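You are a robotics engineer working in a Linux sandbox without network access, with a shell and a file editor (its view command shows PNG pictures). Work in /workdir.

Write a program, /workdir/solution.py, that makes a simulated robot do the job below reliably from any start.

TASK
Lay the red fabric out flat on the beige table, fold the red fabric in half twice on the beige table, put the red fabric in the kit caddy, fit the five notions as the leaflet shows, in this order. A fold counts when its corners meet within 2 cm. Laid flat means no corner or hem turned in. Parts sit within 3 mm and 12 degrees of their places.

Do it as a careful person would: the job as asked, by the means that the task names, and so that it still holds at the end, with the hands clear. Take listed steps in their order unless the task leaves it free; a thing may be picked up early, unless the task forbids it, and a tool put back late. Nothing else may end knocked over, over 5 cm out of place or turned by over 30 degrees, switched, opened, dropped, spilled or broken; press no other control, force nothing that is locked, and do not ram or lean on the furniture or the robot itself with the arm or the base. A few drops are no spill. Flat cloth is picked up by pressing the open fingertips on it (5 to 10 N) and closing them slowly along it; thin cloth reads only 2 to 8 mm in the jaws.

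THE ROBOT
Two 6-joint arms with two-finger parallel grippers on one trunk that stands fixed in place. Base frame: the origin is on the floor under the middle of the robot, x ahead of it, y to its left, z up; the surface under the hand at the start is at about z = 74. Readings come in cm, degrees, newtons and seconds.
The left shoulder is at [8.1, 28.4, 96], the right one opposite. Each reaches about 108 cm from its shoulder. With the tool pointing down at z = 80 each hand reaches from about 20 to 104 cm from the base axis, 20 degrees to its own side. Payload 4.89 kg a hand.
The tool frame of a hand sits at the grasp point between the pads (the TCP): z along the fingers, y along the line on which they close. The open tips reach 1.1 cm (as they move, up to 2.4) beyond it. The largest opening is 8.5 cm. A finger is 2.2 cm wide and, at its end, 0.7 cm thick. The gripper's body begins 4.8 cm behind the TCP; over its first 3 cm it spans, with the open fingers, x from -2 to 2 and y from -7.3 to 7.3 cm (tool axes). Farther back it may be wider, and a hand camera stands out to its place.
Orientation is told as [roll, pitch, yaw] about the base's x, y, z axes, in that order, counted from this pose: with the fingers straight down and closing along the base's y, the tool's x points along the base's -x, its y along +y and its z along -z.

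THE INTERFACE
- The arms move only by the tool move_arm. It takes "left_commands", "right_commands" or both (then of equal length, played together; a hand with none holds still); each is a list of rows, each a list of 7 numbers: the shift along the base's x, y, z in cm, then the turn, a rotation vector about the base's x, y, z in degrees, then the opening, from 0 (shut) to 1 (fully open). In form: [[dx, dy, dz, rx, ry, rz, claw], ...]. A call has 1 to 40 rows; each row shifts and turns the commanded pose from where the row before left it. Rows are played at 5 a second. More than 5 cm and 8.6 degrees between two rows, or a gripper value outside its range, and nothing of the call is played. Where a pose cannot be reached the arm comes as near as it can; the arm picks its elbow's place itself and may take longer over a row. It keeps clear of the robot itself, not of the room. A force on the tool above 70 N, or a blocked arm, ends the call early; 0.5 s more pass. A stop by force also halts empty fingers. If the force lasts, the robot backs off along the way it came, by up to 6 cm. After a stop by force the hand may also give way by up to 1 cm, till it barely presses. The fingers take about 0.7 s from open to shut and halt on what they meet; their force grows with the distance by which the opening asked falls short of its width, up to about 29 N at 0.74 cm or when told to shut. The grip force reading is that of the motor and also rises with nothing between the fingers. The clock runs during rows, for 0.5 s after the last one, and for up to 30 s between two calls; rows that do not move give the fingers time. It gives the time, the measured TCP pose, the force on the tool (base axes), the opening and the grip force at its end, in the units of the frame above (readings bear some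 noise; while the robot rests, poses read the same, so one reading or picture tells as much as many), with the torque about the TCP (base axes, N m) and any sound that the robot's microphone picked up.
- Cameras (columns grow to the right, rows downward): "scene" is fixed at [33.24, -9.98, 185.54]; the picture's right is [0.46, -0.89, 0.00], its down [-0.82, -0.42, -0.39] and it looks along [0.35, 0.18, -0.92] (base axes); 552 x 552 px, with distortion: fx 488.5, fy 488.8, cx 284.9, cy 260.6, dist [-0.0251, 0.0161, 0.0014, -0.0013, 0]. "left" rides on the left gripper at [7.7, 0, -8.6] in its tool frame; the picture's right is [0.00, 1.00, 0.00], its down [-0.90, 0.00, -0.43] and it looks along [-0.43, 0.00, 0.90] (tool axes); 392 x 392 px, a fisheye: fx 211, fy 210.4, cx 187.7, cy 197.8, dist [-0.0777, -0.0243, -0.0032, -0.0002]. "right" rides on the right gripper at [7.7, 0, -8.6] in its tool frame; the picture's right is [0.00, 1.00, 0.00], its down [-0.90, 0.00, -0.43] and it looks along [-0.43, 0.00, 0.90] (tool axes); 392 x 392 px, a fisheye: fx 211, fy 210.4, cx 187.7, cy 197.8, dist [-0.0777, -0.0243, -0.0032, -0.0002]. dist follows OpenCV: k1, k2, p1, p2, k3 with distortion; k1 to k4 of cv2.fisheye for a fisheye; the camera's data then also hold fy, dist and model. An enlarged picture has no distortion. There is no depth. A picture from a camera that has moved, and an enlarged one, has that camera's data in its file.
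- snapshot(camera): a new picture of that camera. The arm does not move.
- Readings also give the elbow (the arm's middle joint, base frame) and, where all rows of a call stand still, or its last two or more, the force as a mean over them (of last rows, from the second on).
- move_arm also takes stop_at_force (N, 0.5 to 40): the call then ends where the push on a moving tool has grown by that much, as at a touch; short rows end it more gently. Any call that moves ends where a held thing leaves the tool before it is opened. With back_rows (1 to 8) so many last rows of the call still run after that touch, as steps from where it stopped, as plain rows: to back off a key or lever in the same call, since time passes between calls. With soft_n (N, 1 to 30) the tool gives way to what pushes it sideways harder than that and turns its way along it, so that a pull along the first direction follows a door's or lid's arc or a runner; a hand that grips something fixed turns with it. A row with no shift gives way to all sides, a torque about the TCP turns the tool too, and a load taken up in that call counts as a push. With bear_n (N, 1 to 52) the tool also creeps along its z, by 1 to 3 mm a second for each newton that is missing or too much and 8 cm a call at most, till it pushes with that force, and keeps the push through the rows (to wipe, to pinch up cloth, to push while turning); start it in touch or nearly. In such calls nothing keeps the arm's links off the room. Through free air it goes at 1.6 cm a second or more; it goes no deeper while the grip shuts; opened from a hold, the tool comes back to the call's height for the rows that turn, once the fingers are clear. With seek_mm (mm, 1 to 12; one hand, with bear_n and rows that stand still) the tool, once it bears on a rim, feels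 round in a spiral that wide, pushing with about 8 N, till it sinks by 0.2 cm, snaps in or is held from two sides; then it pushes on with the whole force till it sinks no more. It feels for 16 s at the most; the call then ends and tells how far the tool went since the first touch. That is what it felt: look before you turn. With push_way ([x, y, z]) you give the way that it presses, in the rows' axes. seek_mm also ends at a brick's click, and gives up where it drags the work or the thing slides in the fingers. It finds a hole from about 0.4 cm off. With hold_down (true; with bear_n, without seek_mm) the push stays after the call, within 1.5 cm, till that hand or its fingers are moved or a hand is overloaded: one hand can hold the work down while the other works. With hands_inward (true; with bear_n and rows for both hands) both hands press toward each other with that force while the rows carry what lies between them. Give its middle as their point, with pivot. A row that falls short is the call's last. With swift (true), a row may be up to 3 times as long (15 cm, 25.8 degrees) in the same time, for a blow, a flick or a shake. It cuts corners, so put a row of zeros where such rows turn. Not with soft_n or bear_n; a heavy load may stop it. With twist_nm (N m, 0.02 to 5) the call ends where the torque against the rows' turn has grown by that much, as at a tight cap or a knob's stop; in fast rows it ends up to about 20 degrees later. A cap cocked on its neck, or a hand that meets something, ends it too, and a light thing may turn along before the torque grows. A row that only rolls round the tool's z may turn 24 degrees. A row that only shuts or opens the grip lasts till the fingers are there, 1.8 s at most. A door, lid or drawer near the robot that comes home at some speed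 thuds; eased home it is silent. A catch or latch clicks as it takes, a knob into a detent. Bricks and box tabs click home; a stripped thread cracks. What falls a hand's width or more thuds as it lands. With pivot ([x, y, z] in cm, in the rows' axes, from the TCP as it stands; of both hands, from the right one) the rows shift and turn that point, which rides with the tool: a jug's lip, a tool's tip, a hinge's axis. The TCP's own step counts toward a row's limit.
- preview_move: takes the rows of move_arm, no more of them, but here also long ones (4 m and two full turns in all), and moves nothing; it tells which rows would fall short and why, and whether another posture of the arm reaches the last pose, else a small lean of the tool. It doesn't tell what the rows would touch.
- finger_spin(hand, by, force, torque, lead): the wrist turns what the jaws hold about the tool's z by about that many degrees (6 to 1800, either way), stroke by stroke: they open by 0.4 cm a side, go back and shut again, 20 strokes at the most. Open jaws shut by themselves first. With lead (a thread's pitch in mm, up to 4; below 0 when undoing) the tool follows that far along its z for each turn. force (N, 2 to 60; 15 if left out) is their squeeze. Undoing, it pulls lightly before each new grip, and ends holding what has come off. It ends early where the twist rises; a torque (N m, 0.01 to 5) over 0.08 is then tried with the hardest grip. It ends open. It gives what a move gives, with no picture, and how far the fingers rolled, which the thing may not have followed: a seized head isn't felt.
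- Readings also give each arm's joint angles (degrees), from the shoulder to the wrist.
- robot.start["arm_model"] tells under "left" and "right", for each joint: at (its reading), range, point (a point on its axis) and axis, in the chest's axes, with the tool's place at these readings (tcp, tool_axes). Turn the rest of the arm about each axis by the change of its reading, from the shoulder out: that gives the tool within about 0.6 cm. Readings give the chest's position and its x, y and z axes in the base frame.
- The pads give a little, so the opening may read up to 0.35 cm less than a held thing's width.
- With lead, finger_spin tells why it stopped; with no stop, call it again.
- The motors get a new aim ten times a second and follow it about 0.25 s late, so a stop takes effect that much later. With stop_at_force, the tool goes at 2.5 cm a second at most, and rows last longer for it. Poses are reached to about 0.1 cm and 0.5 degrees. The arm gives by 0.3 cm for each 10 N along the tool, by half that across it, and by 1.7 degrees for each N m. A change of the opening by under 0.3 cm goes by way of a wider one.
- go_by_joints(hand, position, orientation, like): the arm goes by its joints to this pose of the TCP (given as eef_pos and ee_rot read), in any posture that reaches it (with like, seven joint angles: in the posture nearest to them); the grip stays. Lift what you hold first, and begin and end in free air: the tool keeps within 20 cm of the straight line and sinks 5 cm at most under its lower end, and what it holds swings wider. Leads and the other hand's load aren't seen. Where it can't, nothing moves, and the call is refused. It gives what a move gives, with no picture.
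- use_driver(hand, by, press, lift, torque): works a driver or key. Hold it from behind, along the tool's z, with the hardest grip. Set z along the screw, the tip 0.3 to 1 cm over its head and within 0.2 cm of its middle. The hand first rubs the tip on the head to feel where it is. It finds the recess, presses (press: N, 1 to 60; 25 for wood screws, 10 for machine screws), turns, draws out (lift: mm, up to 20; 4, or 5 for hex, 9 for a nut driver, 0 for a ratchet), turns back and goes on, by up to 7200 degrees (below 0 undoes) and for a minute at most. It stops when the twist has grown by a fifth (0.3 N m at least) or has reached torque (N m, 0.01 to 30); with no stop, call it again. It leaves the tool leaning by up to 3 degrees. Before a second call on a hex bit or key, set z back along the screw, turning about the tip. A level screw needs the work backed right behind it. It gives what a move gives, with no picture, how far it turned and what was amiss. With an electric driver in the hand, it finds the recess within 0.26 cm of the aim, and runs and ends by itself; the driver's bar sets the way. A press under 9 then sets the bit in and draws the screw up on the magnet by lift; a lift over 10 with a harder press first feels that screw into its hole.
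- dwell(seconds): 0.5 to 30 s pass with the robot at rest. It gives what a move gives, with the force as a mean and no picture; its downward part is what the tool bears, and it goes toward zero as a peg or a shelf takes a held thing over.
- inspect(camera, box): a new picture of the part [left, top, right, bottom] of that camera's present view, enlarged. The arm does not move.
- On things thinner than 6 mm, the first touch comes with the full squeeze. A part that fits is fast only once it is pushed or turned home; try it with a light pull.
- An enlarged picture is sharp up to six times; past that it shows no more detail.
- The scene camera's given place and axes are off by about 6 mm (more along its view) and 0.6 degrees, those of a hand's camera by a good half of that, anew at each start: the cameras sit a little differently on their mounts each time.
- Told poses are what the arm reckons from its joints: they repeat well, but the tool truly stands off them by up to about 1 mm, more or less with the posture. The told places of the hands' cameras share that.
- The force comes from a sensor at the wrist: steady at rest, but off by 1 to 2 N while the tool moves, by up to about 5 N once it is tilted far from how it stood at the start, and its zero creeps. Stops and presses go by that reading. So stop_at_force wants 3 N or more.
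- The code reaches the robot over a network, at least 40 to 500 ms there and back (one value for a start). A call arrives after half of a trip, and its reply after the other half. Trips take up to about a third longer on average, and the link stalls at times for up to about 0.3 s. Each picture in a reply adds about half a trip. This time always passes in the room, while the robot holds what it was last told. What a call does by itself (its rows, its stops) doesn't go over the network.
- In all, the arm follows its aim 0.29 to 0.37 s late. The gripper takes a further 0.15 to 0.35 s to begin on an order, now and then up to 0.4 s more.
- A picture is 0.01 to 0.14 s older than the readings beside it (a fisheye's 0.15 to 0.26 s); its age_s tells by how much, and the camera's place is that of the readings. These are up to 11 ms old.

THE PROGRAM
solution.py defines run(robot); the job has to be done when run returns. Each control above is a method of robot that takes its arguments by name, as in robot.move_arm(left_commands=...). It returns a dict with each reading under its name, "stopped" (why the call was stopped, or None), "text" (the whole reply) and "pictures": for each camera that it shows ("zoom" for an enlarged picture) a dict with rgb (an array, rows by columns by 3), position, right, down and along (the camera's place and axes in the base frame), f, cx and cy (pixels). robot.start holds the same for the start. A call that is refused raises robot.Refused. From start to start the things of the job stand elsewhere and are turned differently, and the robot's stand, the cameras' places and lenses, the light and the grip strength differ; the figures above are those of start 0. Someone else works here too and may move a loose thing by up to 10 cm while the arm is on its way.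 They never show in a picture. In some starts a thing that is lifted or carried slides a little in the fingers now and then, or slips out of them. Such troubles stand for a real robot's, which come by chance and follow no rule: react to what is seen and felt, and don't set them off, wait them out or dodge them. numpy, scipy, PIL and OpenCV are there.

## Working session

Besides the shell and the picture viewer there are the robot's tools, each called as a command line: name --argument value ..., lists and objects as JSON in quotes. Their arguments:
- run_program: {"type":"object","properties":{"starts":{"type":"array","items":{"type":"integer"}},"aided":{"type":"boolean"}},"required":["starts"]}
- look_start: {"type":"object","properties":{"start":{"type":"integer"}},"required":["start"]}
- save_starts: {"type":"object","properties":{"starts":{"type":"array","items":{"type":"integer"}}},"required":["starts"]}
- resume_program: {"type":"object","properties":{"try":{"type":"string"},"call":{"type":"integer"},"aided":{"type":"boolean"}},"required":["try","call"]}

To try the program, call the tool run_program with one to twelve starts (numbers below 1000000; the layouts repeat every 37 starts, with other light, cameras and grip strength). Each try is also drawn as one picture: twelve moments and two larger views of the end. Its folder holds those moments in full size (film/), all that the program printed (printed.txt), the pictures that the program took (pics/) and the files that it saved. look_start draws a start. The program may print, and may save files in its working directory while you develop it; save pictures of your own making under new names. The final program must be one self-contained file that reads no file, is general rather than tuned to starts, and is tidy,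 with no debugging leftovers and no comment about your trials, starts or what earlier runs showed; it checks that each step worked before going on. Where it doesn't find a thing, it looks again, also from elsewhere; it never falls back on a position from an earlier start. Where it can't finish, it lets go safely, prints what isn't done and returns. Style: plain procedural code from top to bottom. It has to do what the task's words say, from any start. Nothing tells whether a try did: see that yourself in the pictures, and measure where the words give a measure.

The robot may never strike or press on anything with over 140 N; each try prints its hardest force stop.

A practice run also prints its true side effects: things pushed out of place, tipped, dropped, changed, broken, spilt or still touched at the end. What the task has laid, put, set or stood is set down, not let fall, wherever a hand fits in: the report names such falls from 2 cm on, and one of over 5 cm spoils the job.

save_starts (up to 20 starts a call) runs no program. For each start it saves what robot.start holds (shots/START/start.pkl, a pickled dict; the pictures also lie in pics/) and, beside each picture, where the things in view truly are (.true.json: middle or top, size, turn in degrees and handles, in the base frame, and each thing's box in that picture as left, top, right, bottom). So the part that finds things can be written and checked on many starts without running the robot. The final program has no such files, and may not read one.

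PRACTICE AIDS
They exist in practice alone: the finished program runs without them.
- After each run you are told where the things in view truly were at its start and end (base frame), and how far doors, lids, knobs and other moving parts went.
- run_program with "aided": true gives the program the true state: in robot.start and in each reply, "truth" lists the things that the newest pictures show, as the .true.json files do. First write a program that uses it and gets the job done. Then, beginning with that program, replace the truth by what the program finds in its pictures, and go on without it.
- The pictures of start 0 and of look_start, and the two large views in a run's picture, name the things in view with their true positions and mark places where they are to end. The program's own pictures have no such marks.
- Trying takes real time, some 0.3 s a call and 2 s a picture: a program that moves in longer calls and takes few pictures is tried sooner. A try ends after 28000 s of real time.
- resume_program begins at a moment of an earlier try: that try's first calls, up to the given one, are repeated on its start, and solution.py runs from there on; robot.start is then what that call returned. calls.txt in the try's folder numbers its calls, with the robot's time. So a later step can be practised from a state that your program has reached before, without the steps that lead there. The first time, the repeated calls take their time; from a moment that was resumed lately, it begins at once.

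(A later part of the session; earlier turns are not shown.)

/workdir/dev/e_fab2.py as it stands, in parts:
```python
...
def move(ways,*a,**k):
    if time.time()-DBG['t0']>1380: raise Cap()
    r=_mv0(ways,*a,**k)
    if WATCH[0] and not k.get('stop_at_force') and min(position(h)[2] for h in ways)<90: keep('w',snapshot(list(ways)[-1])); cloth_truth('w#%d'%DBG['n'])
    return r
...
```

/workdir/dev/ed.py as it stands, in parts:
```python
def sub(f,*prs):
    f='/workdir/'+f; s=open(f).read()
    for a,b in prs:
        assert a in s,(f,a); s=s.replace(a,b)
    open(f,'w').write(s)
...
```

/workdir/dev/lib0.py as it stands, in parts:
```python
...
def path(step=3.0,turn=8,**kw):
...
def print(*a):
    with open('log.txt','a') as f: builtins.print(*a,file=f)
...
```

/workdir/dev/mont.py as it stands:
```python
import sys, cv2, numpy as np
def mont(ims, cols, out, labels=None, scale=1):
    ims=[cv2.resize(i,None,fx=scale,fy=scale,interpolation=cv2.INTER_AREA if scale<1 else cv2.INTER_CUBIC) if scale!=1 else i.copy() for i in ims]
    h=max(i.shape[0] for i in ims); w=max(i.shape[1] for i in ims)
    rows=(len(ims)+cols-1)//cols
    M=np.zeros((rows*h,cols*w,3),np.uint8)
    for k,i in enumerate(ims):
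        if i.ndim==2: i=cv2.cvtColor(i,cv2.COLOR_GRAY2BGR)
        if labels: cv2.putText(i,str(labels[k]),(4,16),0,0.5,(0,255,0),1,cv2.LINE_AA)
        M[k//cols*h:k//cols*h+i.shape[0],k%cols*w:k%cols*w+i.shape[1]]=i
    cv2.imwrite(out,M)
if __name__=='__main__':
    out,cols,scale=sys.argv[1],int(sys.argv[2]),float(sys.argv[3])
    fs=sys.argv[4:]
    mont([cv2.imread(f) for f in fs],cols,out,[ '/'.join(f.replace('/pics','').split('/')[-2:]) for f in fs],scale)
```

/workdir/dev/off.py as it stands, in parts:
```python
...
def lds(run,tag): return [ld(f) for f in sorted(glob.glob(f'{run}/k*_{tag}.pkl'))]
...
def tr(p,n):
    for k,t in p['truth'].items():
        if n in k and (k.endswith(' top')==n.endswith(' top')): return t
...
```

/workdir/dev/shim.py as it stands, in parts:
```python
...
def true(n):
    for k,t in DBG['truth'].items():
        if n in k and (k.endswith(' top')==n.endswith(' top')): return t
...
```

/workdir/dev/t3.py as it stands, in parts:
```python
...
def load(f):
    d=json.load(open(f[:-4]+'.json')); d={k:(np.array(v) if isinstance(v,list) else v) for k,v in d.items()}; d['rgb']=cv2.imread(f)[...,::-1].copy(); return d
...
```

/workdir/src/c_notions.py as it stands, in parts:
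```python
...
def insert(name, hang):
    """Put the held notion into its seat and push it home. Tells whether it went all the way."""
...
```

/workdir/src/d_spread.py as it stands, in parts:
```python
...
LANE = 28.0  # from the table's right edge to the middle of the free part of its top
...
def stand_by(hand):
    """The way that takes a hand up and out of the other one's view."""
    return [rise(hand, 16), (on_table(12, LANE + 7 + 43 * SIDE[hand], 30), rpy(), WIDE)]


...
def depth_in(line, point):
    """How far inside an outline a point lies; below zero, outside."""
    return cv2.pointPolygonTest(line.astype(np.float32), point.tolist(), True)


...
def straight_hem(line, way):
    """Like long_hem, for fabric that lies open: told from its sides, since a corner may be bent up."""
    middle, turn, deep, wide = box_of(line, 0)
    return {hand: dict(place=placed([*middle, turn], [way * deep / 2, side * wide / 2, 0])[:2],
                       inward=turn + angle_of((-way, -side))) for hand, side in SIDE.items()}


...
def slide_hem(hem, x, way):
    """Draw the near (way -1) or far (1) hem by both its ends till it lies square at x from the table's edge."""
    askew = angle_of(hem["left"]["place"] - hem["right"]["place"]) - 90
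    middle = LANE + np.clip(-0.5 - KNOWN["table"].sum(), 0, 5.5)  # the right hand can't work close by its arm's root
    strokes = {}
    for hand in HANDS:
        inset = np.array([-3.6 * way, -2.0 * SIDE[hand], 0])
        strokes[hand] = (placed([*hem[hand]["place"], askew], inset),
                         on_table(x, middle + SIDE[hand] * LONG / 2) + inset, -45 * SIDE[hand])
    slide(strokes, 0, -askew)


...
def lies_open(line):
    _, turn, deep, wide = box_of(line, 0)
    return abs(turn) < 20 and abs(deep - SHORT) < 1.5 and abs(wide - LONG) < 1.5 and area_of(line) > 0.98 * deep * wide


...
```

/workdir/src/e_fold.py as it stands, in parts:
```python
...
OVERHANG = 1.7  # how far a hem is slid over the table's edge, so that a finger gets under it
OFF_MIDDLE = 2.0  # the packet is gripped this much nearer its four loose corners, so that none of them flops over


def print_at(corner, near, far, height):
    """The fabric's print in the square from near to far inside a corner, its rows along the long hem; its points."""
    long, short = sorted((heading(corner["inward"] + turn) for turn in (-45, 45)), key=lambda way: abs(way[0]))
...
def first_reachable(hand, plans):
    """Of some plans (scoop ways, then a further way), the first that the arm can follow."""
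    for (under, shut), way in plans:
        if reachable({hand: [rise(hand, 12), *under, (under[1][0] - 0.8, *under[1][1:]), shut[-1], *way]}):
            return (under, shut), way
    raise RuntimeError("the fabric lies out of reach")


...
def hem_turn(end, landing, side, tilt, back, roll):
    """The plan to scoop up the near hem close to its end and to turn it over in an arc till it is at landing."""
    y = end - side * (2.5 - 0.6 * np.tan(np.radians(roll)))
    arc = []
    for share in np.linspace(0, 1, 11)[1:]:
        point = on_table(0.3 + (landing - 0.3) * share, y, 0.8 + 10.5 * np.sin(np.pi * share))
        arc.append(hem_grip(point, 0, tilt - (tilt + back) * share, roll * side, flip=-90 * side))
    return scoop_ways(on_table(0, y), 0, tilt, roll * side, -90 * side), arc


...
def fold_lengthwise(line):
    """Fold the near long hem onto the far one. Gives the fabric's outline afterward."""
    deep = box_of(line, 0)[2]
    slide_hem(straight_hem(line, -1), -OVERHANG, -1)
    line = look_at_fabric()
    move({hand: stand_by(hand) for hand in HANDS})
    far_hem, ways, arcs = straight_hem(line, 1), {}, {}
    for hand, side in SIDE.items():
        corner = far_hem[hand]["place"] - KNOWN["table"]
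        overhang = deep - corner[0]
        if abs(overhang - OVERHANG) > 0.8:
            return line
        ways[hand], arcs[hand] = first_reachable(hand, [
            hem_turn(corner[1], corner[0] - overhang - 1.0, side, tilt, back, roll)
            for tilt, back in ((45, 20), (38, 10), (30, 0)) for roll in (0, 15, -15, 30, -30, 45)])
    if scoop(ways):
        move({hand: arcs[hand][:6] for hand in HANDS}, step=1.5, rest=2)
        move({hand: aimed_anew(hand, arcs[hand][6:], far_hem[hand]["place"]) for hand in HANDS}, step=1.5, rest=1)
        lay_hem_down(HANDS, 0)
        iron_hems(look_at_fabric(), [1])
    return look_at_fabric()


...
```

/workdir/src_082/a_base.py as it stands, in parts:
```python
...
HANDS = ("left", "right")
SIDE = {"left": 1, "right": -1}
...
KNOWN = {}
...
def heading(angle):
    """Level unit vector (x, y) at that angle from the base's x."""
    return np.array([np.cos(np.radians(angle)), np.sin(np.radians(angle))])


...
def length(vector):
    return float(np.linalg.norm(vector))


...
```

```bash
cd /workdir; python3 - <<'E'
import sys; sys.path.insert(0,'dev')
from ed import *
sub('src/e_fold.py',("y = end - side * (2.5 - 0.6 * np.tan(np.radians(roll)))","y = end - side * (2.9 - 0.8 * np.tan(np.radians(roll)))"),
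("(under[1][0] - 0.8, *under[1][1:])","(under[1][0] - 0.5, *under[1][1:])"),
("""        ways[hand], arcs[hand] = first_reachable(hand, [
            hem_turn(corner[1], corner[0] - overhang - 1.0, side, tilt, back, roll)
            for tilt, back in ((45, 20), (38, 10), (30, 0)) for roll in (0, 15, -15, 30, -30, 45)])
""","""        ways[hand], arcs[hand] = first_reachable(
            hand, [hem_turn(corner[1], corner[0] - overhang - 1.0, side, *posture) for posture in HEM_POSTURES])
"""),
("""so that none of them flops over
""","""so that none of them flops over
# The fingers' tilt as they take a hem, their tilt back as they lay it down and their roll; the surest grips come first.
HEM_POSTURES = [(tilt, back, roll) for tilt, back in ((45, 20), (38, 10)) for roll in (0, 15, -15, 30, -30)]
HEM_POSTURES += [(35, 10, 32), (36, 10, 37), (32, 10, 36), (32, 0, -32), (38, 10, 45), (33, 10, 43), (30, 10, 46)]
"""))
sub('src/d_spread.py',("np.clip(-0.5 - KNOWN[\"table\"].sum(), 0, 5.5)","np.clip(5 - KNOWN[\"table\"].sum(), 0, 6)"))
E
cat > dev/e.py <<'E'
def experiment(robot):
    sets={0:[(38.5,-55),(38.5,-35),(58.5,-55),(58.5,-35)],1:[(38.5,-50),(43.5,-45),(53.5,-55)],2:[(38.5,-45),(43.5,-50),(48.5,-50)],3:[(38.5,-40),(43.5,-55),(48.5,-55)]}
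    tx=robot.start['truth']; top=[t for t in tx if 'table' in t['name']][0]; p=top.get('top') or top.get('centre')
    key={(43.5,-39.8):0,(38.5,-39.8):1,(53.5,-44.8):2,(43.5,-49.8):3}
    k=min(key,key=lambda q:abs(q[0]-p[0]+43)+abs(q[1]-p[1]+71.85))
    for T in sets[key[k]]:
        KNOWN['table']=np.array(T,float)
        move({h:stand_by(h) for h in HANDS})
        mid=LANE+np.clip(5-sum(T),0,6); out=[]
        for hand,side in SIDE.items():
            for p in HEM_POSTURES:
                try:
                    first_reachable(hand,[hem_turn(mid+side*22.9,25.4,side,*p)]); out.append(p); break
                except RuntimeError: pass
            else: out.append(None)
        builtins.print(T,out)
E
bash dev/b.sh; python3 -c "
import json,glob
t=json.load(open(glob.glob('shots/0/pics/*scene*.true.json')[0])); print(str(t)[:900])"; grep -v preview runs/084_start22/log.txt | grep "> scoop.*{'right'" -A24 | cut -c1-170
```

```text
{'time_s': 0.0, 'things': [{'name': 'red fabric', 'centre': [61.5, -8.0, 76.2], 'corners': [[51.6, -10.1, 75.6], [61.6, -22.7, 74.1], [69.0, -2.3, 74.9], [62.3, 2.4, 78.0]], 'top_z': 81.6, 'own_corners': [[68.5, -11.7, 77.2], [63.1, 2.4, 74.7], [61.7, -11.8, 78.9], [61.6, -22.7, 74.1]], 'lies_open': 0.2, 'box': [296, 302, 371, 387]}, {'name': 'beige table', 'top': [86.5, 32.0, 74.0], 'size': [142.0, 84.0], 'yaw': 90.0}, {'name': 'kit caddy', 'top': [75.3, 35.0, 75.1], 'size': [26.2, 19.5], 'yaw': -90.0}, {'name': 'fabric glue pen', 'centre': [48.6, 20.8, 77.9], 'size': [2.0, 2.0, 7.2], 'yaw': -83.0, 'tilt': 0, 'foot_top_z': [74.3, 81.5], 'box': [189, 324, 203, 341]}, {'name': 'round tape measure', 'centre': [50.8, 40.8, 75.4], 'size': [5.0, 5.0, 2.2], 'yaw': -90.0, 'tilt': 0, 'foot_top_z': [74.3, 76.5], 'box': [121, 278, 144, 300]}, {'name':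 'brass thimble', 'centre': [60.9, 12.0, 75.1],
> scoop #274 t502 {'right': ['..', '..']} -> True 
  #275 t=511 r40 [64.3, 1.85, 77.86] [4.3, -0.3, -0.1] F[-0.1, -0.1, 0.1] o0.19
  #276 t=512 r5 [64.46, 3.17, 77.7] [-24.9, 0.1, -0.3] F[-0.3, -1.7, 0.1] o0.19
  #277 t=514 r4 [64.46, 3.17, 77.69] [-24.9, 0.1, -0.3] F[-0.4, -1.3, 0.2] o2.11
TRUE w#278 [[71.9, 5.0, 75.5], [71.8, 4.6, 74.1], [71.7, 4.0, 74.1], [71.7, 3.3, 76.5]] 30:2.0 21:0.6 32:2.5 01:1.5 31:2.7 02:1.7 0.26 76.8
  #279 t=517 r10 [64.42, 7.15, 83.38] [-24.8, 0.1, -0.2] F[-0.6, -1.2, 0.0] o2.11
TRUE w#280 [[72.0, 5.1, 74.6], [71.9, 4.7, 74.1], [71.7, 4.0, 74.1], [71.6, 4.0, 76.3]] 30:2.1 21:0.7 32:2.2 01:0.6 31:2.3 02:1.2 0.26 76.3
  #281 t=519 l3 [55.51, 38.2, 104.05] [-0.4, 0.2, -0.4] F[-0.1, 0.4, -0.2] o8.51 r3 [64.45, 7.08, 90.03] [-24.8, 0.1, -0.3] F[-0.8, -1.1, 0.7] o2.11
  #283 t=521 r8 [65.57, -13.78, 103.92] [0.0, -0.1, 0.0] F[0.1, -0.1, 0.3] o8.51
TRUE look#284 area 359 [[72.0, 5.1, 74.6], [71.9, 4.7, 74.1], [71.7, 4.0, 74.1], [71.6, 4.0, 76.3]] 30:2.1 21:0.7 32:2.2 01:0.6 31:2.3 02:1.2 0.26 76.3
  #285 t=525 r9 [55.63, -47.7, 104.05] [0.0, -0.1, 0.0] F[0.4, 0.1, 0.4] o8.51
  #286 t=528 l15 [69.19, 2.27, 77.84] [-0.1, -0.3, -44.9] F[-0.1, 0.8, 0.1] o0.00
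  #287 t=531 l10 [69.16, 2.28, 76.74] [0.0, -0.3, -44.9] F[-0.4, 0.8, 1.8] o0.00 stopped in row 7 (left hand): the force on the tool changed by as much as was asked; the 
  #288 t=534 l13 [71.32, 4.42, 76.67] [-0.1, -0.3, -44.9] F[-0.5, 0.1, 3.3] o0.00
  #289 t=535 l4 [71.33, 4.43, 77.05] [-0.1, -0.4, -45.4] F[-0.4, 0.4, 0.1] o2.50
  #290 t=539 l12 [55.58, 38.19, 104.01] [0.2, 0.1, 0.3] F[-0.1, 0.2, 0.0] o8.48 r12 [55.56, -47.72, 104.01] [0.0, -0.1, 0.0] F[0.4, 0.1, 0.1] o8.51
  #292 t=542 r10 [65.59, -13.83, 104.02] [0.0, -0.1, 0.0] F[-0.3, -0.2, 0.1] o8.51
TRUE look#293 area 397 [[75.2, 7.0, 74.1], [72.0, 4.8, 74.1], [71.8, 4.0, 74.1], [74.5, 5.7, 76.0]] 30:2.4 21:0.8 32:3.7 01:3.9 31:3.3 02:4.5 0.29 76.0
> has_size #293 t542 .. 1 -> False [[25.16, 17.97], [84.07, 24.01, 16.15], 396.7]
> has_size #293 t542 .. 1 -> False [[25.16, 17.97], [84.07, 24.01, 16.15], 396.7]
> has_size #293 t542 .. 2 -> False [[25.16, 17.97], [84.07, 24.01, 16.15], 396.7]
  #294 t=543 l2 [55.58, 38.19, 104.01] [0.2, 0.1, -0.2] F[0.2, -0.1, 0.2] o8.48 r2 [65.59, -13.88, 104.05] [0.0, -0.1, 0.0] F[0.0, -0.1, 0.4] o8.51
  #296 t=545 r3 [65.53, -13.78, 103.92] [0.0, -0.1, 0.0] F[0.2, -0.2, 0.3] o8.51
TRUE look#297 area 397 [[75.2, 7.0, 74.1], [72.0, 4.8, 74.1], [71.8, 4.0, 74.1], [74.5, 5.7, 76.0]] 30:2.4 21:0.8 32:3.7 01:3.9 31:3.3 02:4.5 0.29 76.0
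  #298 t=550 r22 [71.02, -14.83, 77.73] [0.2, 0.2, 132.6] F[-0.2, 0.1, 0.4] o4.00
```

run_program --starts '[0,1,2,3]' --aided true

```text
start 0: the program ran to its end; ended at 28 s after 36 calls; force stops 0; side effects: none; picture: runs/086_start0/film.png
truly, at the start (base frame, cm): red fabric middle [61.5, -8.0, 76.2], its own corners [[68.5, -11.7, 77.2], [63.1, 2.4, 74.7], [61.7, -11.8, 78.9], [61.6, -22.7, 74.1]], 20% lying open; beige table top [86.5, 32.0, 74.0], turned 90.0 degrees; kit caddy top [75.3, 35.0, 75.1], turned -90.0 degrees; fabric glue pen middle [48.6, 20.8, 77.9], turned -83.0 degrees; round tape measure middle [50.8, 40.8, 75.4], turned -90.0 degrees; brass thimble middle [60.9, 12.0, 75.1], turned 162.0 degrees; pincushion middle [59.4, 59.6, 76.0], turned 153.0 degrees; chalk liner middle [64.2, 8.1, 77.0], turned -170.0 degrees; kit caddy middle [71.2, 35.0, 76.0], turned -90.0 degrees; black class mat middle [66.0, 35.0, 74.1], turned -90.0 degrees
truly, at the end (base frame, cm): red fabric middle [61.5, -8.0, 76.2], its own corners [[68.5, -11.7, 77.2], [63.1, 2.4, 74.7], [61.7, -11.8, 78.9], [61.6, -22.7, 74.1]], 20% lying open; beige table top [86.5, 32.0, 74.0], turned 90.0 degrees; kit caddy top [75.3, 35.0, 75.1], turned -90.0 degrees; fabric glue pen middle [48.6, 20.8, 77.9], turned -83.0 degrees; round tape measure middle [50.8, 40.8, 75.4], turned -90.0 degrees; brass thimble middle [60.9, 12.0, 75.1], turned 162.0 degrees; pincushion middle [59.4, 59.6, 76.0], turned 153.0 degrees; chalk liner middle [64.2, 8.1, 77.0], turned -170.0 degrees; kit caddy middle [71.2, 35.0, 76.0], turned -90.0 degrees; black class mat middle [66.0, 35.0, 74.1], turned -90.0 degrees
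(38.5, -55) [(45, 20, 0), (30, 10, 46)]
(38.5, -35) [(45, 20, 15), (45, 20, 30)]
(58.5, -55) [(45, 20, -30), (45, 20, 0)]
(58.5, -35) [(45, 20, 0), (45, 20, 0)]

start 1: the program ran to its end; ended at 17 s after 33 calls; force stops 0; side effects: none; picture: runs/086_start1/film.png
truly, at the start (base frame, cm): red fabric middle [60.2, -6.3, 76.2], its own corners [[67.5, -11.2, 74.6], [58.5, 4.8, 74.6], [62.2, -9.7, 78.7], [61.6, -21.8, 74.1]], 20% lying open; beige table top [81.5, 32.0, 74.0], turned 90.0 degrees; kit caddy top [70.3, 35.0, 75.1], turned -90.0 degrees; fabric glue pen middle [53.1, 55.3, 77.6], turned -159.0 degrees; round tape measure middle [45.8, 40.8, 75.4], turned -90.0 degrees; brass thimble middle [47.3, 64.6, 75.1], turned 3.0 degrees; pincushion middle [43.0, 26.6, 76.3], turned -43.0 degrees; chalk liner middle [48.3, 33.8, 77.3], turned 168.0 degrees; kit caddy middle [66.2, 35.0, 76.0], turned -90.0 degrees; black class mat middle [61.0, 35.0, 74.1], turned -90.0 degrees
truly, at the end (base frame, cm): red fabric middle [60.2, -6.3, 76.2], its own corners [[67.5, -11.2, 74.6], [58.5, 4.8, 74.6], [62.2, -9.7, 78.7], [61.6, -21.8, 74.1]], 20% lying open; beige table top [81.5, 32.0, 74.0], turned 90.0 degrees; kit caddy top [70.3, 35.0, 75.1], turned -90.0 degrees; fabric glue pen middle [53.1, 55.3, 77.6], turned -159.0 degrees; round tape measure middle [45.8, 40.8, 75.4], turned -90.0 degrees; brass thimble middle [47.3, 64.6, 75.1], turned 3.0 degrees; pincushion middle [43.0, 26.6, 76.3], turned -43.0 degrees; chalk liner middle [48.3, 33.8, 77.3], turned 168.0 degrees; kit caddy middle [66.2, 35.0, 76.0], turned -90.0 degrees; black class mat middle [61.0, 35.0, 74.1], turned -90.0 degrees; leaflet middle [97.0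, 12.2, 87.3], turned -81.0 degrees
(38.5, -50) [(45, 20, 0), (32, 10, 36)]
(43.5, -45) [(45, 20, 15), (38, 10, 30)]
(53.5, -55) [(45, 20, -15), (45, 20, 15)]

start 2: the program ran to its end; ended at 7 s after 28 calls; force stops 0; side effects: none; picture: runs/086_start2/film.png
truly, at the start (base frame, cm): red fabric middle [75.7, -6.9, 76.1], its own corners [[82.0, -12.6, 74.3], [79.8, 4.2, 74.6], [79.8, -9.5, 78.6], [69.5, -20.9, 74.1]], 20% lying open; beige table top [96.5, 27.0, 74.0], turned 90.0 degrees; kit caddy top [85.3, 30.0, 75.1], turned -90.0 degrees; fabric glue pen middle [63.1, 55.5, 77.6], turned 55.0 degrees; round tape measure middle [81.3, 8.4, 75.1], turned 39.0 degrees; brass thimble middle [69.3, 54.0, 75.1], turned 105.0 degrees; pincushion middle [60.6, 19.7, 76.3], turned -168.0 degrees; chalk liner middle [65.2, 6.6, 77.0], turned -60.0 degrees; black class mat middle [76.0, 30.0, 74.1], turned -90.0 degrees; kit caddy middle [81.2, 30.0, 76.0], turned -90.0 degrees
truly, at the end (base frame, cm): red fabric middle [75.7, -6.9, 76.1], its own corners [[82.0, -12.6, 74.3], [79.8, 4.2, 74.6], [79.8, -9.5, 78.6], [69.5, -20.9, 74.1]], 20% lying open; beige table top [96.5, 27.0, 74.0], turned 90.0 degrees; kit caddy top [85.3, 30.0, 75.1], turned -90.0 degrees; fabric glue pen middle [63.1, 55.5, 77.6], turned 55.0 degrees; round tape measure middle [81.3, 8.4, 75.1], turned 39.0 degrees; brass thimble middle [69.3, 54.0, 75.1], turned 105.0 degrees; pincushion middle [60.6, 19.7, 76.3], turned -168.0 degrees; chalk liner middle [65.2, 6.6, 77.0], turned -60.0 degrees; black class mat middle [76.0, 30.0, 74.1], turned -90.0 degrees; kit caddy middle [81.2, 30.0, 76.0], turned -90.0 degrees
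(38.5, -45) [(45, 20, 0), (38, 10, 30)]
(43.5, -50) [(45, 20, 0), (38, 10, 30)]
(48.5, -50) [(45, 20, 0), (45, 20, 30)]

start 3: the program ran to its end; ended at 8 s after 27 calls; force stops 0; side effects: none; picture: runs/086_start3/film.png
truly, at the start (base frame, cm): red fabric middle [64.8, -15.5, 76.2], its own corners [[72.5, -21.1, 74.3], [65.8, -5.2, 74.6], [66.6, -17.5, 78.7], [63.0, -31.8, 74.1]], 21% lying open; beige table top [86.5, 22.0, 74.0], turned 90.0 degrees; kit caddy top [75.3, 25.0, 75.1], turned -90.0 degrees; fabric glue pen middle [50.3, 44.6, 75.0], turned -166.0 degrees; round tape measure middle [50.8, 30.8, 75.4], turned -90.0 degrees; brass thimble middle [52.3, 47.8, 75.1], turned 164.0 degrees; pincushion middle [50.8, 17.9, 76.3], turned -90.0 degrees; chalk liner middle [52.9, 0.9, 77.0], turned 167.0 degrees; black class mat middle [66.0, 25.0, 74.1], turned -90.0 degrees; kit caddy middle [71.2, 25.0, 76.0], turned -90.0 degrees
truly, at the end (base frame, cm): red fabric middle [64.8, -15.5, 76.2], its own corners [[72.5, -21.1, 74.3], [65.8, -5.2, 74.6], [66.6, -17.5, 78.7], [63.0, -31.8, 74.1]], 21% lying open; beige table top [86.5, 22.0, 74.0], turned 90.0 degrees; kit caddy top [75.3, 25.0, 75.1], turned -90.0 degrees; fabric glue pen middle [50.3, 44.6, 75.0], turned -166.0 degrees; round tape measure middle [50.8, 30.8, 75.4], turned -90.0 degrees; brass thimble middle [52.3, 47.8, 75.1], turned 164.0 degrees; pincushion middle [50.8, 17.9, 76.3], turned -90.0 degrees; chalk liner middle [52.9, 0.9, 77.0], turned 167.0 degrees; kit caddy middle [71.2, 25.0, 76.0], turned -90.0 degrees; black class mat middle [66.0, 25.0, 74.1], turned -90.0 degrees
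(38.5, -40) [(45, 20, 15), (45, 20, 30)]
(43.5, -55) [(45, 20, 0), (36, 10, 37)]
(48.5, -55) [(45, 20, 0), (45, 20, 30)]
```

```bash
cd /workdir; for s in 21 28 149; do echo == $s; grep -E "TRUE look|^> (pinch|hang|untuck|take_hem|hem_is|spread)" runs/084_start$s/log.txt | cut -c1-165 | sed -n 1,60p | sed 's/ 30:.*//' | awk '/spread_fabric/{exit} {print}'; done; cat dev/fv.py
```

```text
== 21
TRUE look#47 area 281 [[69.4, -11.3, 74.1], [65.4, 5.0, 75.5], [62.1, -10.0, 78.4], [60.3, -21.4, 74.1]]
TRUE look#100 area 281 [[69.4, -11.3, 74.1], [65.4, 5.0, 75.5], [62.1, -10.0, 78.4], [60.3, -21.4, 74.1]]
> pinch #104 t154 right {'place': [60.47, -21.41], 'inward': 57.08, 'angle': 89.39} -> True 
> hang_between_hands #117 t208 48.92 90 -> 48.92 
> hang_between_hands #130 t257 48.92 90 -> 48.92 
TRUE look#138 area 833 [[49.0, -26.2, 74.1], [70.9, 13.4, 74.1], [51.8, -0.2, 74.1], [72.6, -37.3, 79.4]]
> hem_is_covered #139 t276 .. left -> True 
> pinch #143 t288 left {'place': [70.4, 13.04], 'inward': -71.85, 'angle': 100.67} 2.4 -> True 
TRUE look#149 area 843 [[49.4, -25.2, 74.1], [71.0, 13.6, 77.5], [53.2, 0.7, 74.1], [76.4, -36.8, 74.1]]
> pinch #153 t308 right {'place': [49.55, -25.12], 'inward': 19.75, 'angle': 94.44} 1.85 -> True 
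> take_hem_end #153 t308 left 48.92 -> right 
> hang_between_hands #157 t315 43.0 45 -> 40.47 
TRUE look#168 area 1123 [[40.5, -33.7, 74.3], [42.5, 10.1, 70.8], [67.2, 6.7, 74.1], [69.0, -32.9, 74.1]]
TRUE look#175 area 1097 [[40.5, -33.4, 73.5], [42.5, 10.1, 70.8], [67.2, 6.7, 74.1], [69.0, -32.9, 74.1]]
TRUE look#187 area 1251 [[46.0, -34.7, 74.1], [46.8, 10.2, 74.1], [74.6, 5.9, 74.1], [75.6, -34.0, 74.1]]
TRUE look#199 area 1255 [[46.2, -35.0, 74.1], [47.4, 9.9, 74.1], [75.0, 5.2, 74.1], [75.7, -34.7, 74.1]]
> pinch #204 t416 left {'place': [75.14, 7.79], 'inward': 225.74, 'angle': 91.64} -> True 
> pinch #208 t429 right {'place': [75.6, -34.56], 'inward': 138.62, 'angle': 91.61} -> True 
> hang_between_hands #212 t438 43.0 45 -> 0 
> hang_between_hands #225 t486 48.92 90 -> 48.92 
TRUE look#233 area 873 [[72.6, -38.3, 77.6], [49.6, -0.5, 74.1], [75.6, 11.2, 74.1], [54.9, -20.9, 74.1]]
> hem_is_covered #234 t505 .. left -> True 
> pinch #238 t518 left {'place': [75.56, 13.37], 'inward': -114.67, 'angle': 69.15} 2.4 -> True 
TRUE look#244 area 838 [[73.4, -38.3, 74.1], [50.5, 0.2, 74.1], [74.5, 10.8, 76.9], [55.0, -20.8, 74.1]]
> pinch #249 t540 right {'place': [55.12, -20.95], 'inward': 7.59, 'angle': 90.04} 1.85 -> False 
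TRUE look#253 area 810 [[73.4, -38.0, 74.1], [50.5, 0.4, 74.1], [74.5, 10.8, 76.9], [54.5, -20.6, 74.2]]
> pinch #257 t554 right {'place': [54.53, -20.45], 'inward': 11.35, 'angle': 78.48} 2.25 -> True 
> take_hem_end #257 t554 left 48.92 -> right 
> hang_between_hands #261 t562 43.0 45 -> 35.73 
> hang_between_hands #274 t628 48.92 90 -> 48.92 
TRUE look#282 area 847 [[49.9, -26.8, 74.1], [72.7, 12.3, 76.0], [49.9, -1.6, 74.1], [75.0, -37.4, 74.5]]
> hem_is_covered #283 t647 .. right -> True 
> pinch #287 t660 right {'place': [75.12, -37.65], 'inward': 126.96, 'angle': 58.96} 2.4 -> True 
TRUE look#293 area 852 [[49.9, -26.7, 74.1], [73.1, 12.2, 74.4], [49.8, -1.6, 74.1], [75.0, -36.9, 78.7]]
> pinch #297 t680 left {'place': [49.7, -1.81], 'inward': -16.12, 'angle': 94.99} 1.85 -> True 
> take_hem_end #297 t680 right 48.92 -> left 
> hang_between_hands #301 t690 43.0 45 -> 39.62 
TRUE look#312 area 1136 [[66.9, -22.8, 74.1], [69.7, 9.4, 74.2], [40.6, 9.3, 74.8], [43.1, -34.2, 73.9]]
== 28
TRUE look#47 area 278 [[64.8, -22.2, 75.9], [58.8, -7.2, 75.9], [59.0, -20.3, 78.3], [58.1, -32.8, 74.2]]
TRUE look#88 area 278 [[64.8, -22.2, 75.9], [58.8, -7.2, 75.9], [59.0, -20.3, 78.3], [58.1, -32.8, 74.2]]
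> pinch #92 t127 right {'place': [58.16, -32.78], 'inward': 84.34, 'angle': 66.54} -> True 
> hang_between_hands #105 t185 48.92 90 -> 48.92 
> hang_between_hands #118 t233 48.92 90 -> 48.92 
TRUE look#126 area 842 [[44.5, -35.0, 74.6], [69.1, 2.5, 74.6], [44.1, -11.4, 74.1], [67.5, -47.9, 78.3]]
> hem_is_covered #127 t252 .. left -> False 
TRUE look#131 area 843 [[44.5, -35.0, 74.6], [69.1, 2.5, 74.6], [44.1, -11.4, 74.1], [67.6, -47.9, 78.3]]
> pinch #135 t266 left {'place': [44.22, -11.42], 'inward': -15.56, 'angle': 90.87} 1.85 -> True 
> take_hem_end #135 t266 left 48.92 -> left 
> hang_between_hands #139 t274 43.0 45 -> 40.73 
TRUE look#150 area 1203 [[63.4, -40.1, 74.1], [63.9, -0.2, 74.9], [35.4, -0.1, 74.1], [35.8, -43.5, 71.8]]
TRUE look#157 area 1191 [[63.4, -40.1, 74.1], [63.9, -0.2, 74.9], [35.4, -0.5, 73.6], [35.8, -43.5, 71.8]]
TRUE look#169 area 1292 [[69.8, -36.0, 74.2], [69.6, 3.7, 74.6], [40.1, 3.0, 74.1], [41.0, -39.8, 74.1]]
TRUE look#181 area 1285 [[70.0, -36.1, 74.2], [70.0, 3.5, 74.6], [40.6, 3.0, 74.1], [41.1, -39.7, 74.1]]
> pinch #186 t374 left {'place': [70.24, 3.82], 'inward': -133.85, 'angle': 81.52} -> True 
> pinch #190 t387 right {'place': [70.46, -38.78], 'inward': 140.8, 'angle': 98.32} -> True 
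> hang_between_hands #194 t396 43.0 45 -> 39.47 
TRUE look#205 area 1057 [[38.3, -38.6, 74.5], [36.0, -1.2, 75.6], [62.4, -0.1, 74.2], [58.3, -44.2, 75.6]]
TRUE look#212 area 1062 [[38.4, -38.7, 74.3], [35.3, -1.2, 71.0], [62.8, -0.3, 74.5], [58.3, -44.2, 75.6]]
TRUE look#224 area 1350 [[43.5, -39.9, 76.9], [42.0, 4.2, 75.4], [71.2, 5.0, 74.5], [71.9, -40.1, 75.3]]
TRUE look#247 area 1332 [[40.2, -36.2, 75.3], [35.8, 8.0, 74.1], [65.2, 10.0, 74.4], [69.0, -35.0, 74.4]]
TRUE look#259 area 1322 [[41.5, -38.0, 75.3], [40.7, 6.5, 74.7], [70.3, 5.9, 74.5], [70.3, -39.3, 74.3]]
TRUE look#282 area 1322 [[42.0, -38.5, 74.6], [40.7, 6.3, 74.7], [70.3, 6.0, 74.4], [70.9, -39.4, 74.2]]
== 149
TRUE look#47 area 288 [[67.5, -11.2, 74.6], [58.5, 4.8, 74.6], [62.2, -9.7, 78.7], [61.6, -21.8, 74.1]]
TRUE look#70 area 289 [[67.5, -11.2, 74.6], [58.5, 4.8, 74.6], [62.2, -9.7, 78.7], [61.6, -21.8, 74.1]]
> pinch #74 t117 right {'place': [61.59, -21.84], 'inward': 86.97, 'angle': 88.49} -> True 
> hang_between_hands #87 t158 48.92 90 -> 48.92 
> hang_between_hands #100 t205 48.92 90 -> 48.92 
TRUE look#108 area 850 [[49.7, -24.1, 74.2], [71.0, 13.6, 74.1], [44.0, 0.9, 74.1], [67.4, -37.3, 75.7]]
> hem_is_covered #109 t226 .. left -> False 
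TRUE look#113 area 851 [[49.7, -24.1, 74.2], [71.0, 13.6, 74.1], [44.0, 0.9, 74.1], [67.4, -37.3, 75.7]]
> pinch #117 t243 left {'place': [43.97, 0.94], 'inward': -18.11, 'angle': 90.01} 1.85 -> True 
> take_hem_end #117 t243 left 48.92 -> left 
> hang_between_hands #121 t253 43.0 45 -> 41.75 
TRUE look#132 area 1214 [[61.0, -36.0, 74.1], [64.1, 9.2, 74.1], [35.7, 10.2, 74.3], [36.4, -32.0, 68.7]]
TRUE look#139 area 1170 [[61.0, -36.0, 74.1], [64.1, 9.2, 74.1], [35.4, 9.6, 73.5], [36.4, -32.0, 68.7]]
TRUE look#151 area 1364 [[70.7, -33.4, 74.1], [70.4, 12.0, 74.1], [40.7, 11.2, 74.1], [41.5, -34.0, 74.7]]
> untuck #155 t337 right {'place': [71.24, -33.91], 'inward': 135.58} -> None 
TRUE look#177 area 1358 [[70.5, -33.3, 74.1], [70.4, 11.9, 74.1], [40.7, 11.1, 74.1], [41.6, -34.0, 74.5]]
TRUE look#189 area 1365 [[70.6, -33.5, 74.1], [70.4, 12.1, 74.1], [40.7, 11.2, 74.1], [41.6, -34.0, 74.5]]
> untuck #193 t445 right {'place': [71.2, -33.82], 'inward': 135.6} -> None 
TRUE look#215 area 1357 [[70.5, -33.2, 74.1], [70.4, 12.0, 74.1], [40.6, 11.2, 74.1], [41.7, -33.9, 74.5]]
> pinch #220 t527 left {'place': [70.37, 12.03], 'inward': -134.24, 'angle': 90.46} -> True 
> pinch #224 t541 right {'place': [70.27, -33.48], 'inward': 134.23, 'angle': 98.39} -> True 
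> hang_between_hands #228 t552 43.0 45 -> 41.52 
TRUE look#239 area 1050 [[34.4, -32.0, 65.0], [35.7, 10.0, 74.3], [61.8, 9.9, 74.4], [56.6, -35.4, 74.1]]
TRUE look#246 area 1011 [[34.5, -31.7, 64.8], [33.1, 7.0, 72.4], [62.0, 9.8, 74.5], [56.6, -35.4, 74.1]]
TRUE look#258 area 1378 [[41.2, -34.3, 74.1], [41.1, 11.1, 75.1], [70.5, 11.6, 74.5], [70.8, -33.6, 74.1]]
TRUE look#281 area 1376 [[41.2, -34.3, 74.1], [41.0, 11.1, 74.6], [70.5, 11.7, 74.4], [70.8, -33.6, 74.1]]
from off import *
# fv.py cols run:lo:hi ...  top views of the fabric looks with tips
ims=[];lab=[]
for a in sys.argv[2:]:
    r,lo,hi=a.split(':')
    for p in sorted(lds('/workdir/runs/'+r,'fab'),key=lambda p:p['call'])[int(lo):int(hi) or None]:
        KNOWN['table']=T=np.array(p['known']['table']); pts=grid(T+(-6,-2),T+(40,62),0.3,0.2); im=bgr(sample(p,p['rgb'],pts)); l=p['line']; s=''
        px=lambda q:(int((q[1]-T[1]+2)*5),int((q[0]-T[0]+6)*5))
        if l is not None:
            for t in tips_of(l):
                if t['angle']<135: cv2.putText(im,'%.0f'%t['angle'],px(t['place']),0,.35,(255,0,0))
            s='%.0f%s%s%s'%(area_of(l),' F'*bool(free_far_hem(l)),' O'*int(lies_open(l)),' flat'*int(lies_flat(l)))
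        if p['truth']:
            for i,c in enumerate(tr(p,'red fabric')['own_corners']): cv2.circle(im,px(c),3,(0,160,0),-1); cv2.putText(im,str(i),px(np.array(c)+(3,1,0)),0,.4,(0,120,0))
        ims.append(im); lab.append('#%d %s'%(p['call'],s))
mont(ims,int(sys.argv[1]),'/workdir/v/a.png',lab)
```

```bash
cd /workdir/dev; python3 fv.py 4 084_start21:5:8 084_start21:13:14 084_start28:5:8 084_start28:10:11 084_start149:6:8
```

```text
(no output)
```

View /workdir/v/a.png

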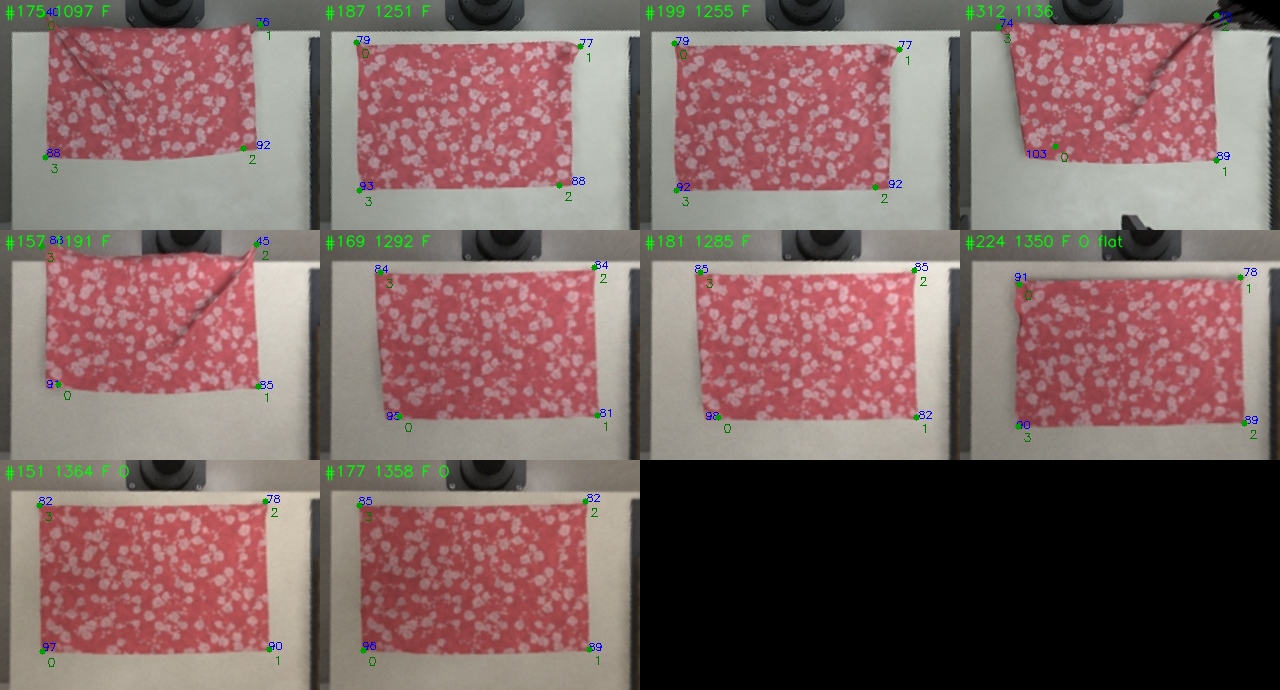

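```bash
cd /workdir/dev; cat off.py | head -30; cat > lc.py <<'E'
from off import *
import glob
def local_corner(line, corner):
    rows=[];vals=[]
    for turn in (-45,45):
        along=heading(corner['inward']+turn); across=heading(corner['inward']-turn)
        a=(line-corner['place'])@along; b=(line-corner['place'])@across
        m=(a>3.5)&(a<7.5)&(b<3)
        vals.append(np.median(b[m])*across)
    return corner['place']+sum(vals)
R=[]
for d in sorted(glob.glob('/workdir/runs/07[2-6]*')+glob.glob('/workdir/runs/08[034]*')):
    for p in sorted(lds(d,'fab'),key=lambda p:p['call']):
        l=p['line']
        if l is None or not p['truth']: continue
        KNOWN['table']=np.array(p['known']['table'])
        if not lies_open(l) or not np.all(l>KNOWN['table']): continue
        C=np.array(tr(p,'red fabric')['own_corners'])
        for w in (1,-1):
            for h,c in straight_hem(l,w).items():
                lc=local_corner(l,c); k=np.linalg.norm(C[:,:2]-lc,axis=1).argmin()
                R.append((depth_in(l,c['place']),depth_in(l,lc),length(C[k,:2]-lc),C[k,2]-74,d[-12:],p['call'],w,h))
print(len(R))
for r in sorted(R):
    if r[0]<-0.55 or r[1]<-0.55 or r[2]>1.0: print('%.2f %.2f true %.2f z %.1f'%r[:4],*r[4:])
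E
timeout 100 python3 lc.py | cut -c1-90 | tail -70
```

```text
import sys,glob,pickle,os
sys.path.insert(0,'/workdir/dev')
from mont import mont
for f in sorted(glob.glob('/workdir/src/*.py')): exec(compile(open(f).read(),f,'exec'))
np.set_printoptions(precision=2,suppress=True,linewidth=200)
def ld(f):
    p=pickle.load(open(f,'rb')); p['colour']=(p['rgb']/p['cast']).astype(np.float32); p['file']=f; return p
def lds(run,tag): return [ld(f) for f in sorted(glob.glob(f'{run}/k*_{tag}.pkl'))]
def bgr(p): return np.clip((p['colour'] if isinstance(p,dict) else p)[...,::-1],0,255).astype(np.uint8).copy()
def tr(p,n):
    for k,t in p['truth'].items():
        if n in k and (k.endswith(' top')==n.endswith(' top')): return t
RUNS=sorted(glob.glob('/workdir/runs/02[34]_*'))
import json
def state_of(run):
    return eval([l for l in open(f'/workdir/runs/{run}/log.txt') if l.startswith('STATE')][0][6:])
def setup(run):
    KNOWN.update(lying={},fitted=[],heap=[])
    for k,v in state_of(run).items(): KNOWN[k]={a:np.array(b) for a,b in v.items()} if isinstance(v,dict) else np.array(v)
def pic(run,name,hand='left'):
    f=f'/workdir/runs/{run}/pics/{name}'; j=json.load(open(f+'.json')); p={k:np.array(v) if isinstance(v,list) else v for k,v in j.items()}
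    p['rgb']=cv2.imread(f+'.png')[...,::-1].copy(); return develop(hand,p)
-0.95 -0.24 true 1.41 z 0.1 074_start122 359 -1 right
-0.94 -0.73 true 2.61 z 0.1 072_start156 144 1 left
-0.94 -0.70 true 2.62 z 0.1 073_start156 6 1 left
-0.92 -0.68 true 0.67 z 0.1 084_start149 177 1 right
-0.89 -0.65 true 0.70 z 0.1 084_start149 215 1 right
-0.86 -1.09 true 1.02 z 0.1 076_start127 363 -1 left
-0.81 -1.06 true 0.90 z 0.1 076_start127 351 -1 left
-0.78 -0.99 true 0.81 z 0.1 076_start127 385 -1 left
-0.74 -0.40 true 0.19 z 0.2 072_start128 437 1 right
-0.73 -0.58 true 0.59 z 0.1 084_start149 189 1 right
-0.73 -0.52 true 0.70 z 0.1 /083_start20 216 1 left
-0.72 -0.61 true 0.70 z 0.1 084_start149 151 1 right
-0.70 -0.54 true 0.77 z 0.1 /083_start20 204 1 left
-0.68 -0.39 true 0.25 z 0.1 072_start128 437 -1 right
-0.66 -0.52 true 0.36 z 0.1 072_start154 184 1 right
-0.66 -0.67 true 1.24 z 1.1 /083_start22 165 -1 right
-0.65 -0.61 true 0.71 z 0.1 072_start149 164 1 right
-0.62 -0.60 true 0.69 z 0.1 072_start149 145 1 right
-0.59 -0.79 true 1.09 z 0.5 074_start122 371 1 left
-0.58 -0.56 true 0.20 z 0.1 072_start154 180 1 right
-0.57 -0.49 true 0.45 z 0.1 076_start149 150 1 right
-0.57 -0.65 true 0.38 z 0.1 /084_start22 175 1 left
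-0.57 -0.67 true 0.21 z 0.1 /084_start24 188 1 right
-0.57 -0.42 true 0.20 z 0.2 072_start128 449 1 right
-0.56 -0.52 true 0.52 z 0.1 076_start149 169 1 right
-0.56 -0.53 true 0.23 z 0.1 083_start156 155 1 right
-0.53 -0.60 true 0.25 z 0.1 /084_start24 165 1 right
-0.49 -0.56 true 0.14 z 0.1 /083_start21 190 1 left
-0.49 -0.56 true 0.49 z 0.1 072_start149 328 1 left
-0.48 -0.76 true 0.67 z 0.1 /084_start20 208 -1 right
-0.45 -0.57 true 0.16 z 0.1 074_start128 182 1 right
-0.42 -0.64 true 0.48 z 0.1 074_start152 172 1 right
-0.42 -0.43 true 1.21 z 1.1 076_start153 199 -1 right
-0.41 -0.60 true 0.26 z 0.1 072_start130 219 1 left
-0.40 -0.59 true 0.38 z 0.1 074_start152 194 1 right
-0.39 -0.71 true 0.49 z 0.2 /083_start29 215 -1 right
-0.39 -0.64 true 0.59 z 0.1 /084_start20 185 -1 right
-0.38 -0.68 true 0.72 z 0.1 074_start156 267 1 right
-0.38 -0.70 true 0.48 z 0.2 /083_start29 196 -1 right
-0.35 -0.67 true 0.50 z 0.1 /084_start23 193 1 left
-0.35 -0.59 true 0.47 z 0.1 074_start152 168 1 right
-0.34 -0.57 true 0.57 z 0.1 /084_start20 367 -1 right
-0.33 -0.62 true 0.55 z 0.2 074_start128 182 1 left
-0.33 -0.55 true 0.58 z 0.1 /084_start20 278 -1 right
-0.32 -0.75 true 0.59 z 0.1 074_start156 249 1 right
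-0.31 -0.63 true 0.47 z 0.1 072_start128 409 -1 right
-0.30 -0.58 true 0.56 z 0.2 074_start128 163 1 left
-0.29 -0.56 true 0.65 z 0.1 /084_start20 460 -1 right
-0.29 -0.62 true 0.54 z 0.1 084_start128 190 1 left
-0.29 -0.66 true 0.73 z 0.1 074_start156 245 1 right
-0.26 -0.61 true 0.61 z 0.1 /084_start26 202 1 right
-0.25 -0.63 true 0.77 z 0.1 072_start128 397 1 left
-0.24 -0.61 true 0.52 z 0.1 084_start128 167 1 left
-0.23 -0.58 true 0.44 z 0.1 072_start128 428 -1 right
-0.23 -0.62 true 0.46 z 0.1 072_start128 378 -1 right
-0.22 -0.56 true 0.26 z 0.1 072_start128 397 -1 right
-0.21 -0.55 true 0.24 z 0.1 076_start122 184 1 left
-0.21 -0.61 true 0.70 z 0.1 072_start128 378 1 left
-0.21 -0.67 true 0.58 z 0.2 /083_start30 166 1 left
-0.20 -0.66 true 0.57 z 0.1 /083_start30 185 1 left
-0.10 -0.61 true 0.16 z 0.1 072_start154 161 1 left
-0.09 -0.56 true 0.27 z 0.2 /084_start30 166 1 left
-0.07 -0.41 true 1.31 z 1.8 073_start156 30 -1 right
-0.03 -0.57 true 0.17 z 0.1 072_start154 180 1 left
0.02 -0.58 true 0.12 z 0.1 072_start154 180 -1 right
0.02 -0.27 true 1.66 z 2.9 /084_start28 224 -1 right
0.11 -0.35 true 1.27 z 1.8 073_start156 6 -1 right
0.12 -0.25 true 1.21 z 1.8 072_start156 144 -1 right
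0.42 -0.10 true 1.07 z 1.8 072_start156 148 -1 right
0.43 -0.12 true 1.05 z 1.8 073_start156 10 -1 right
```

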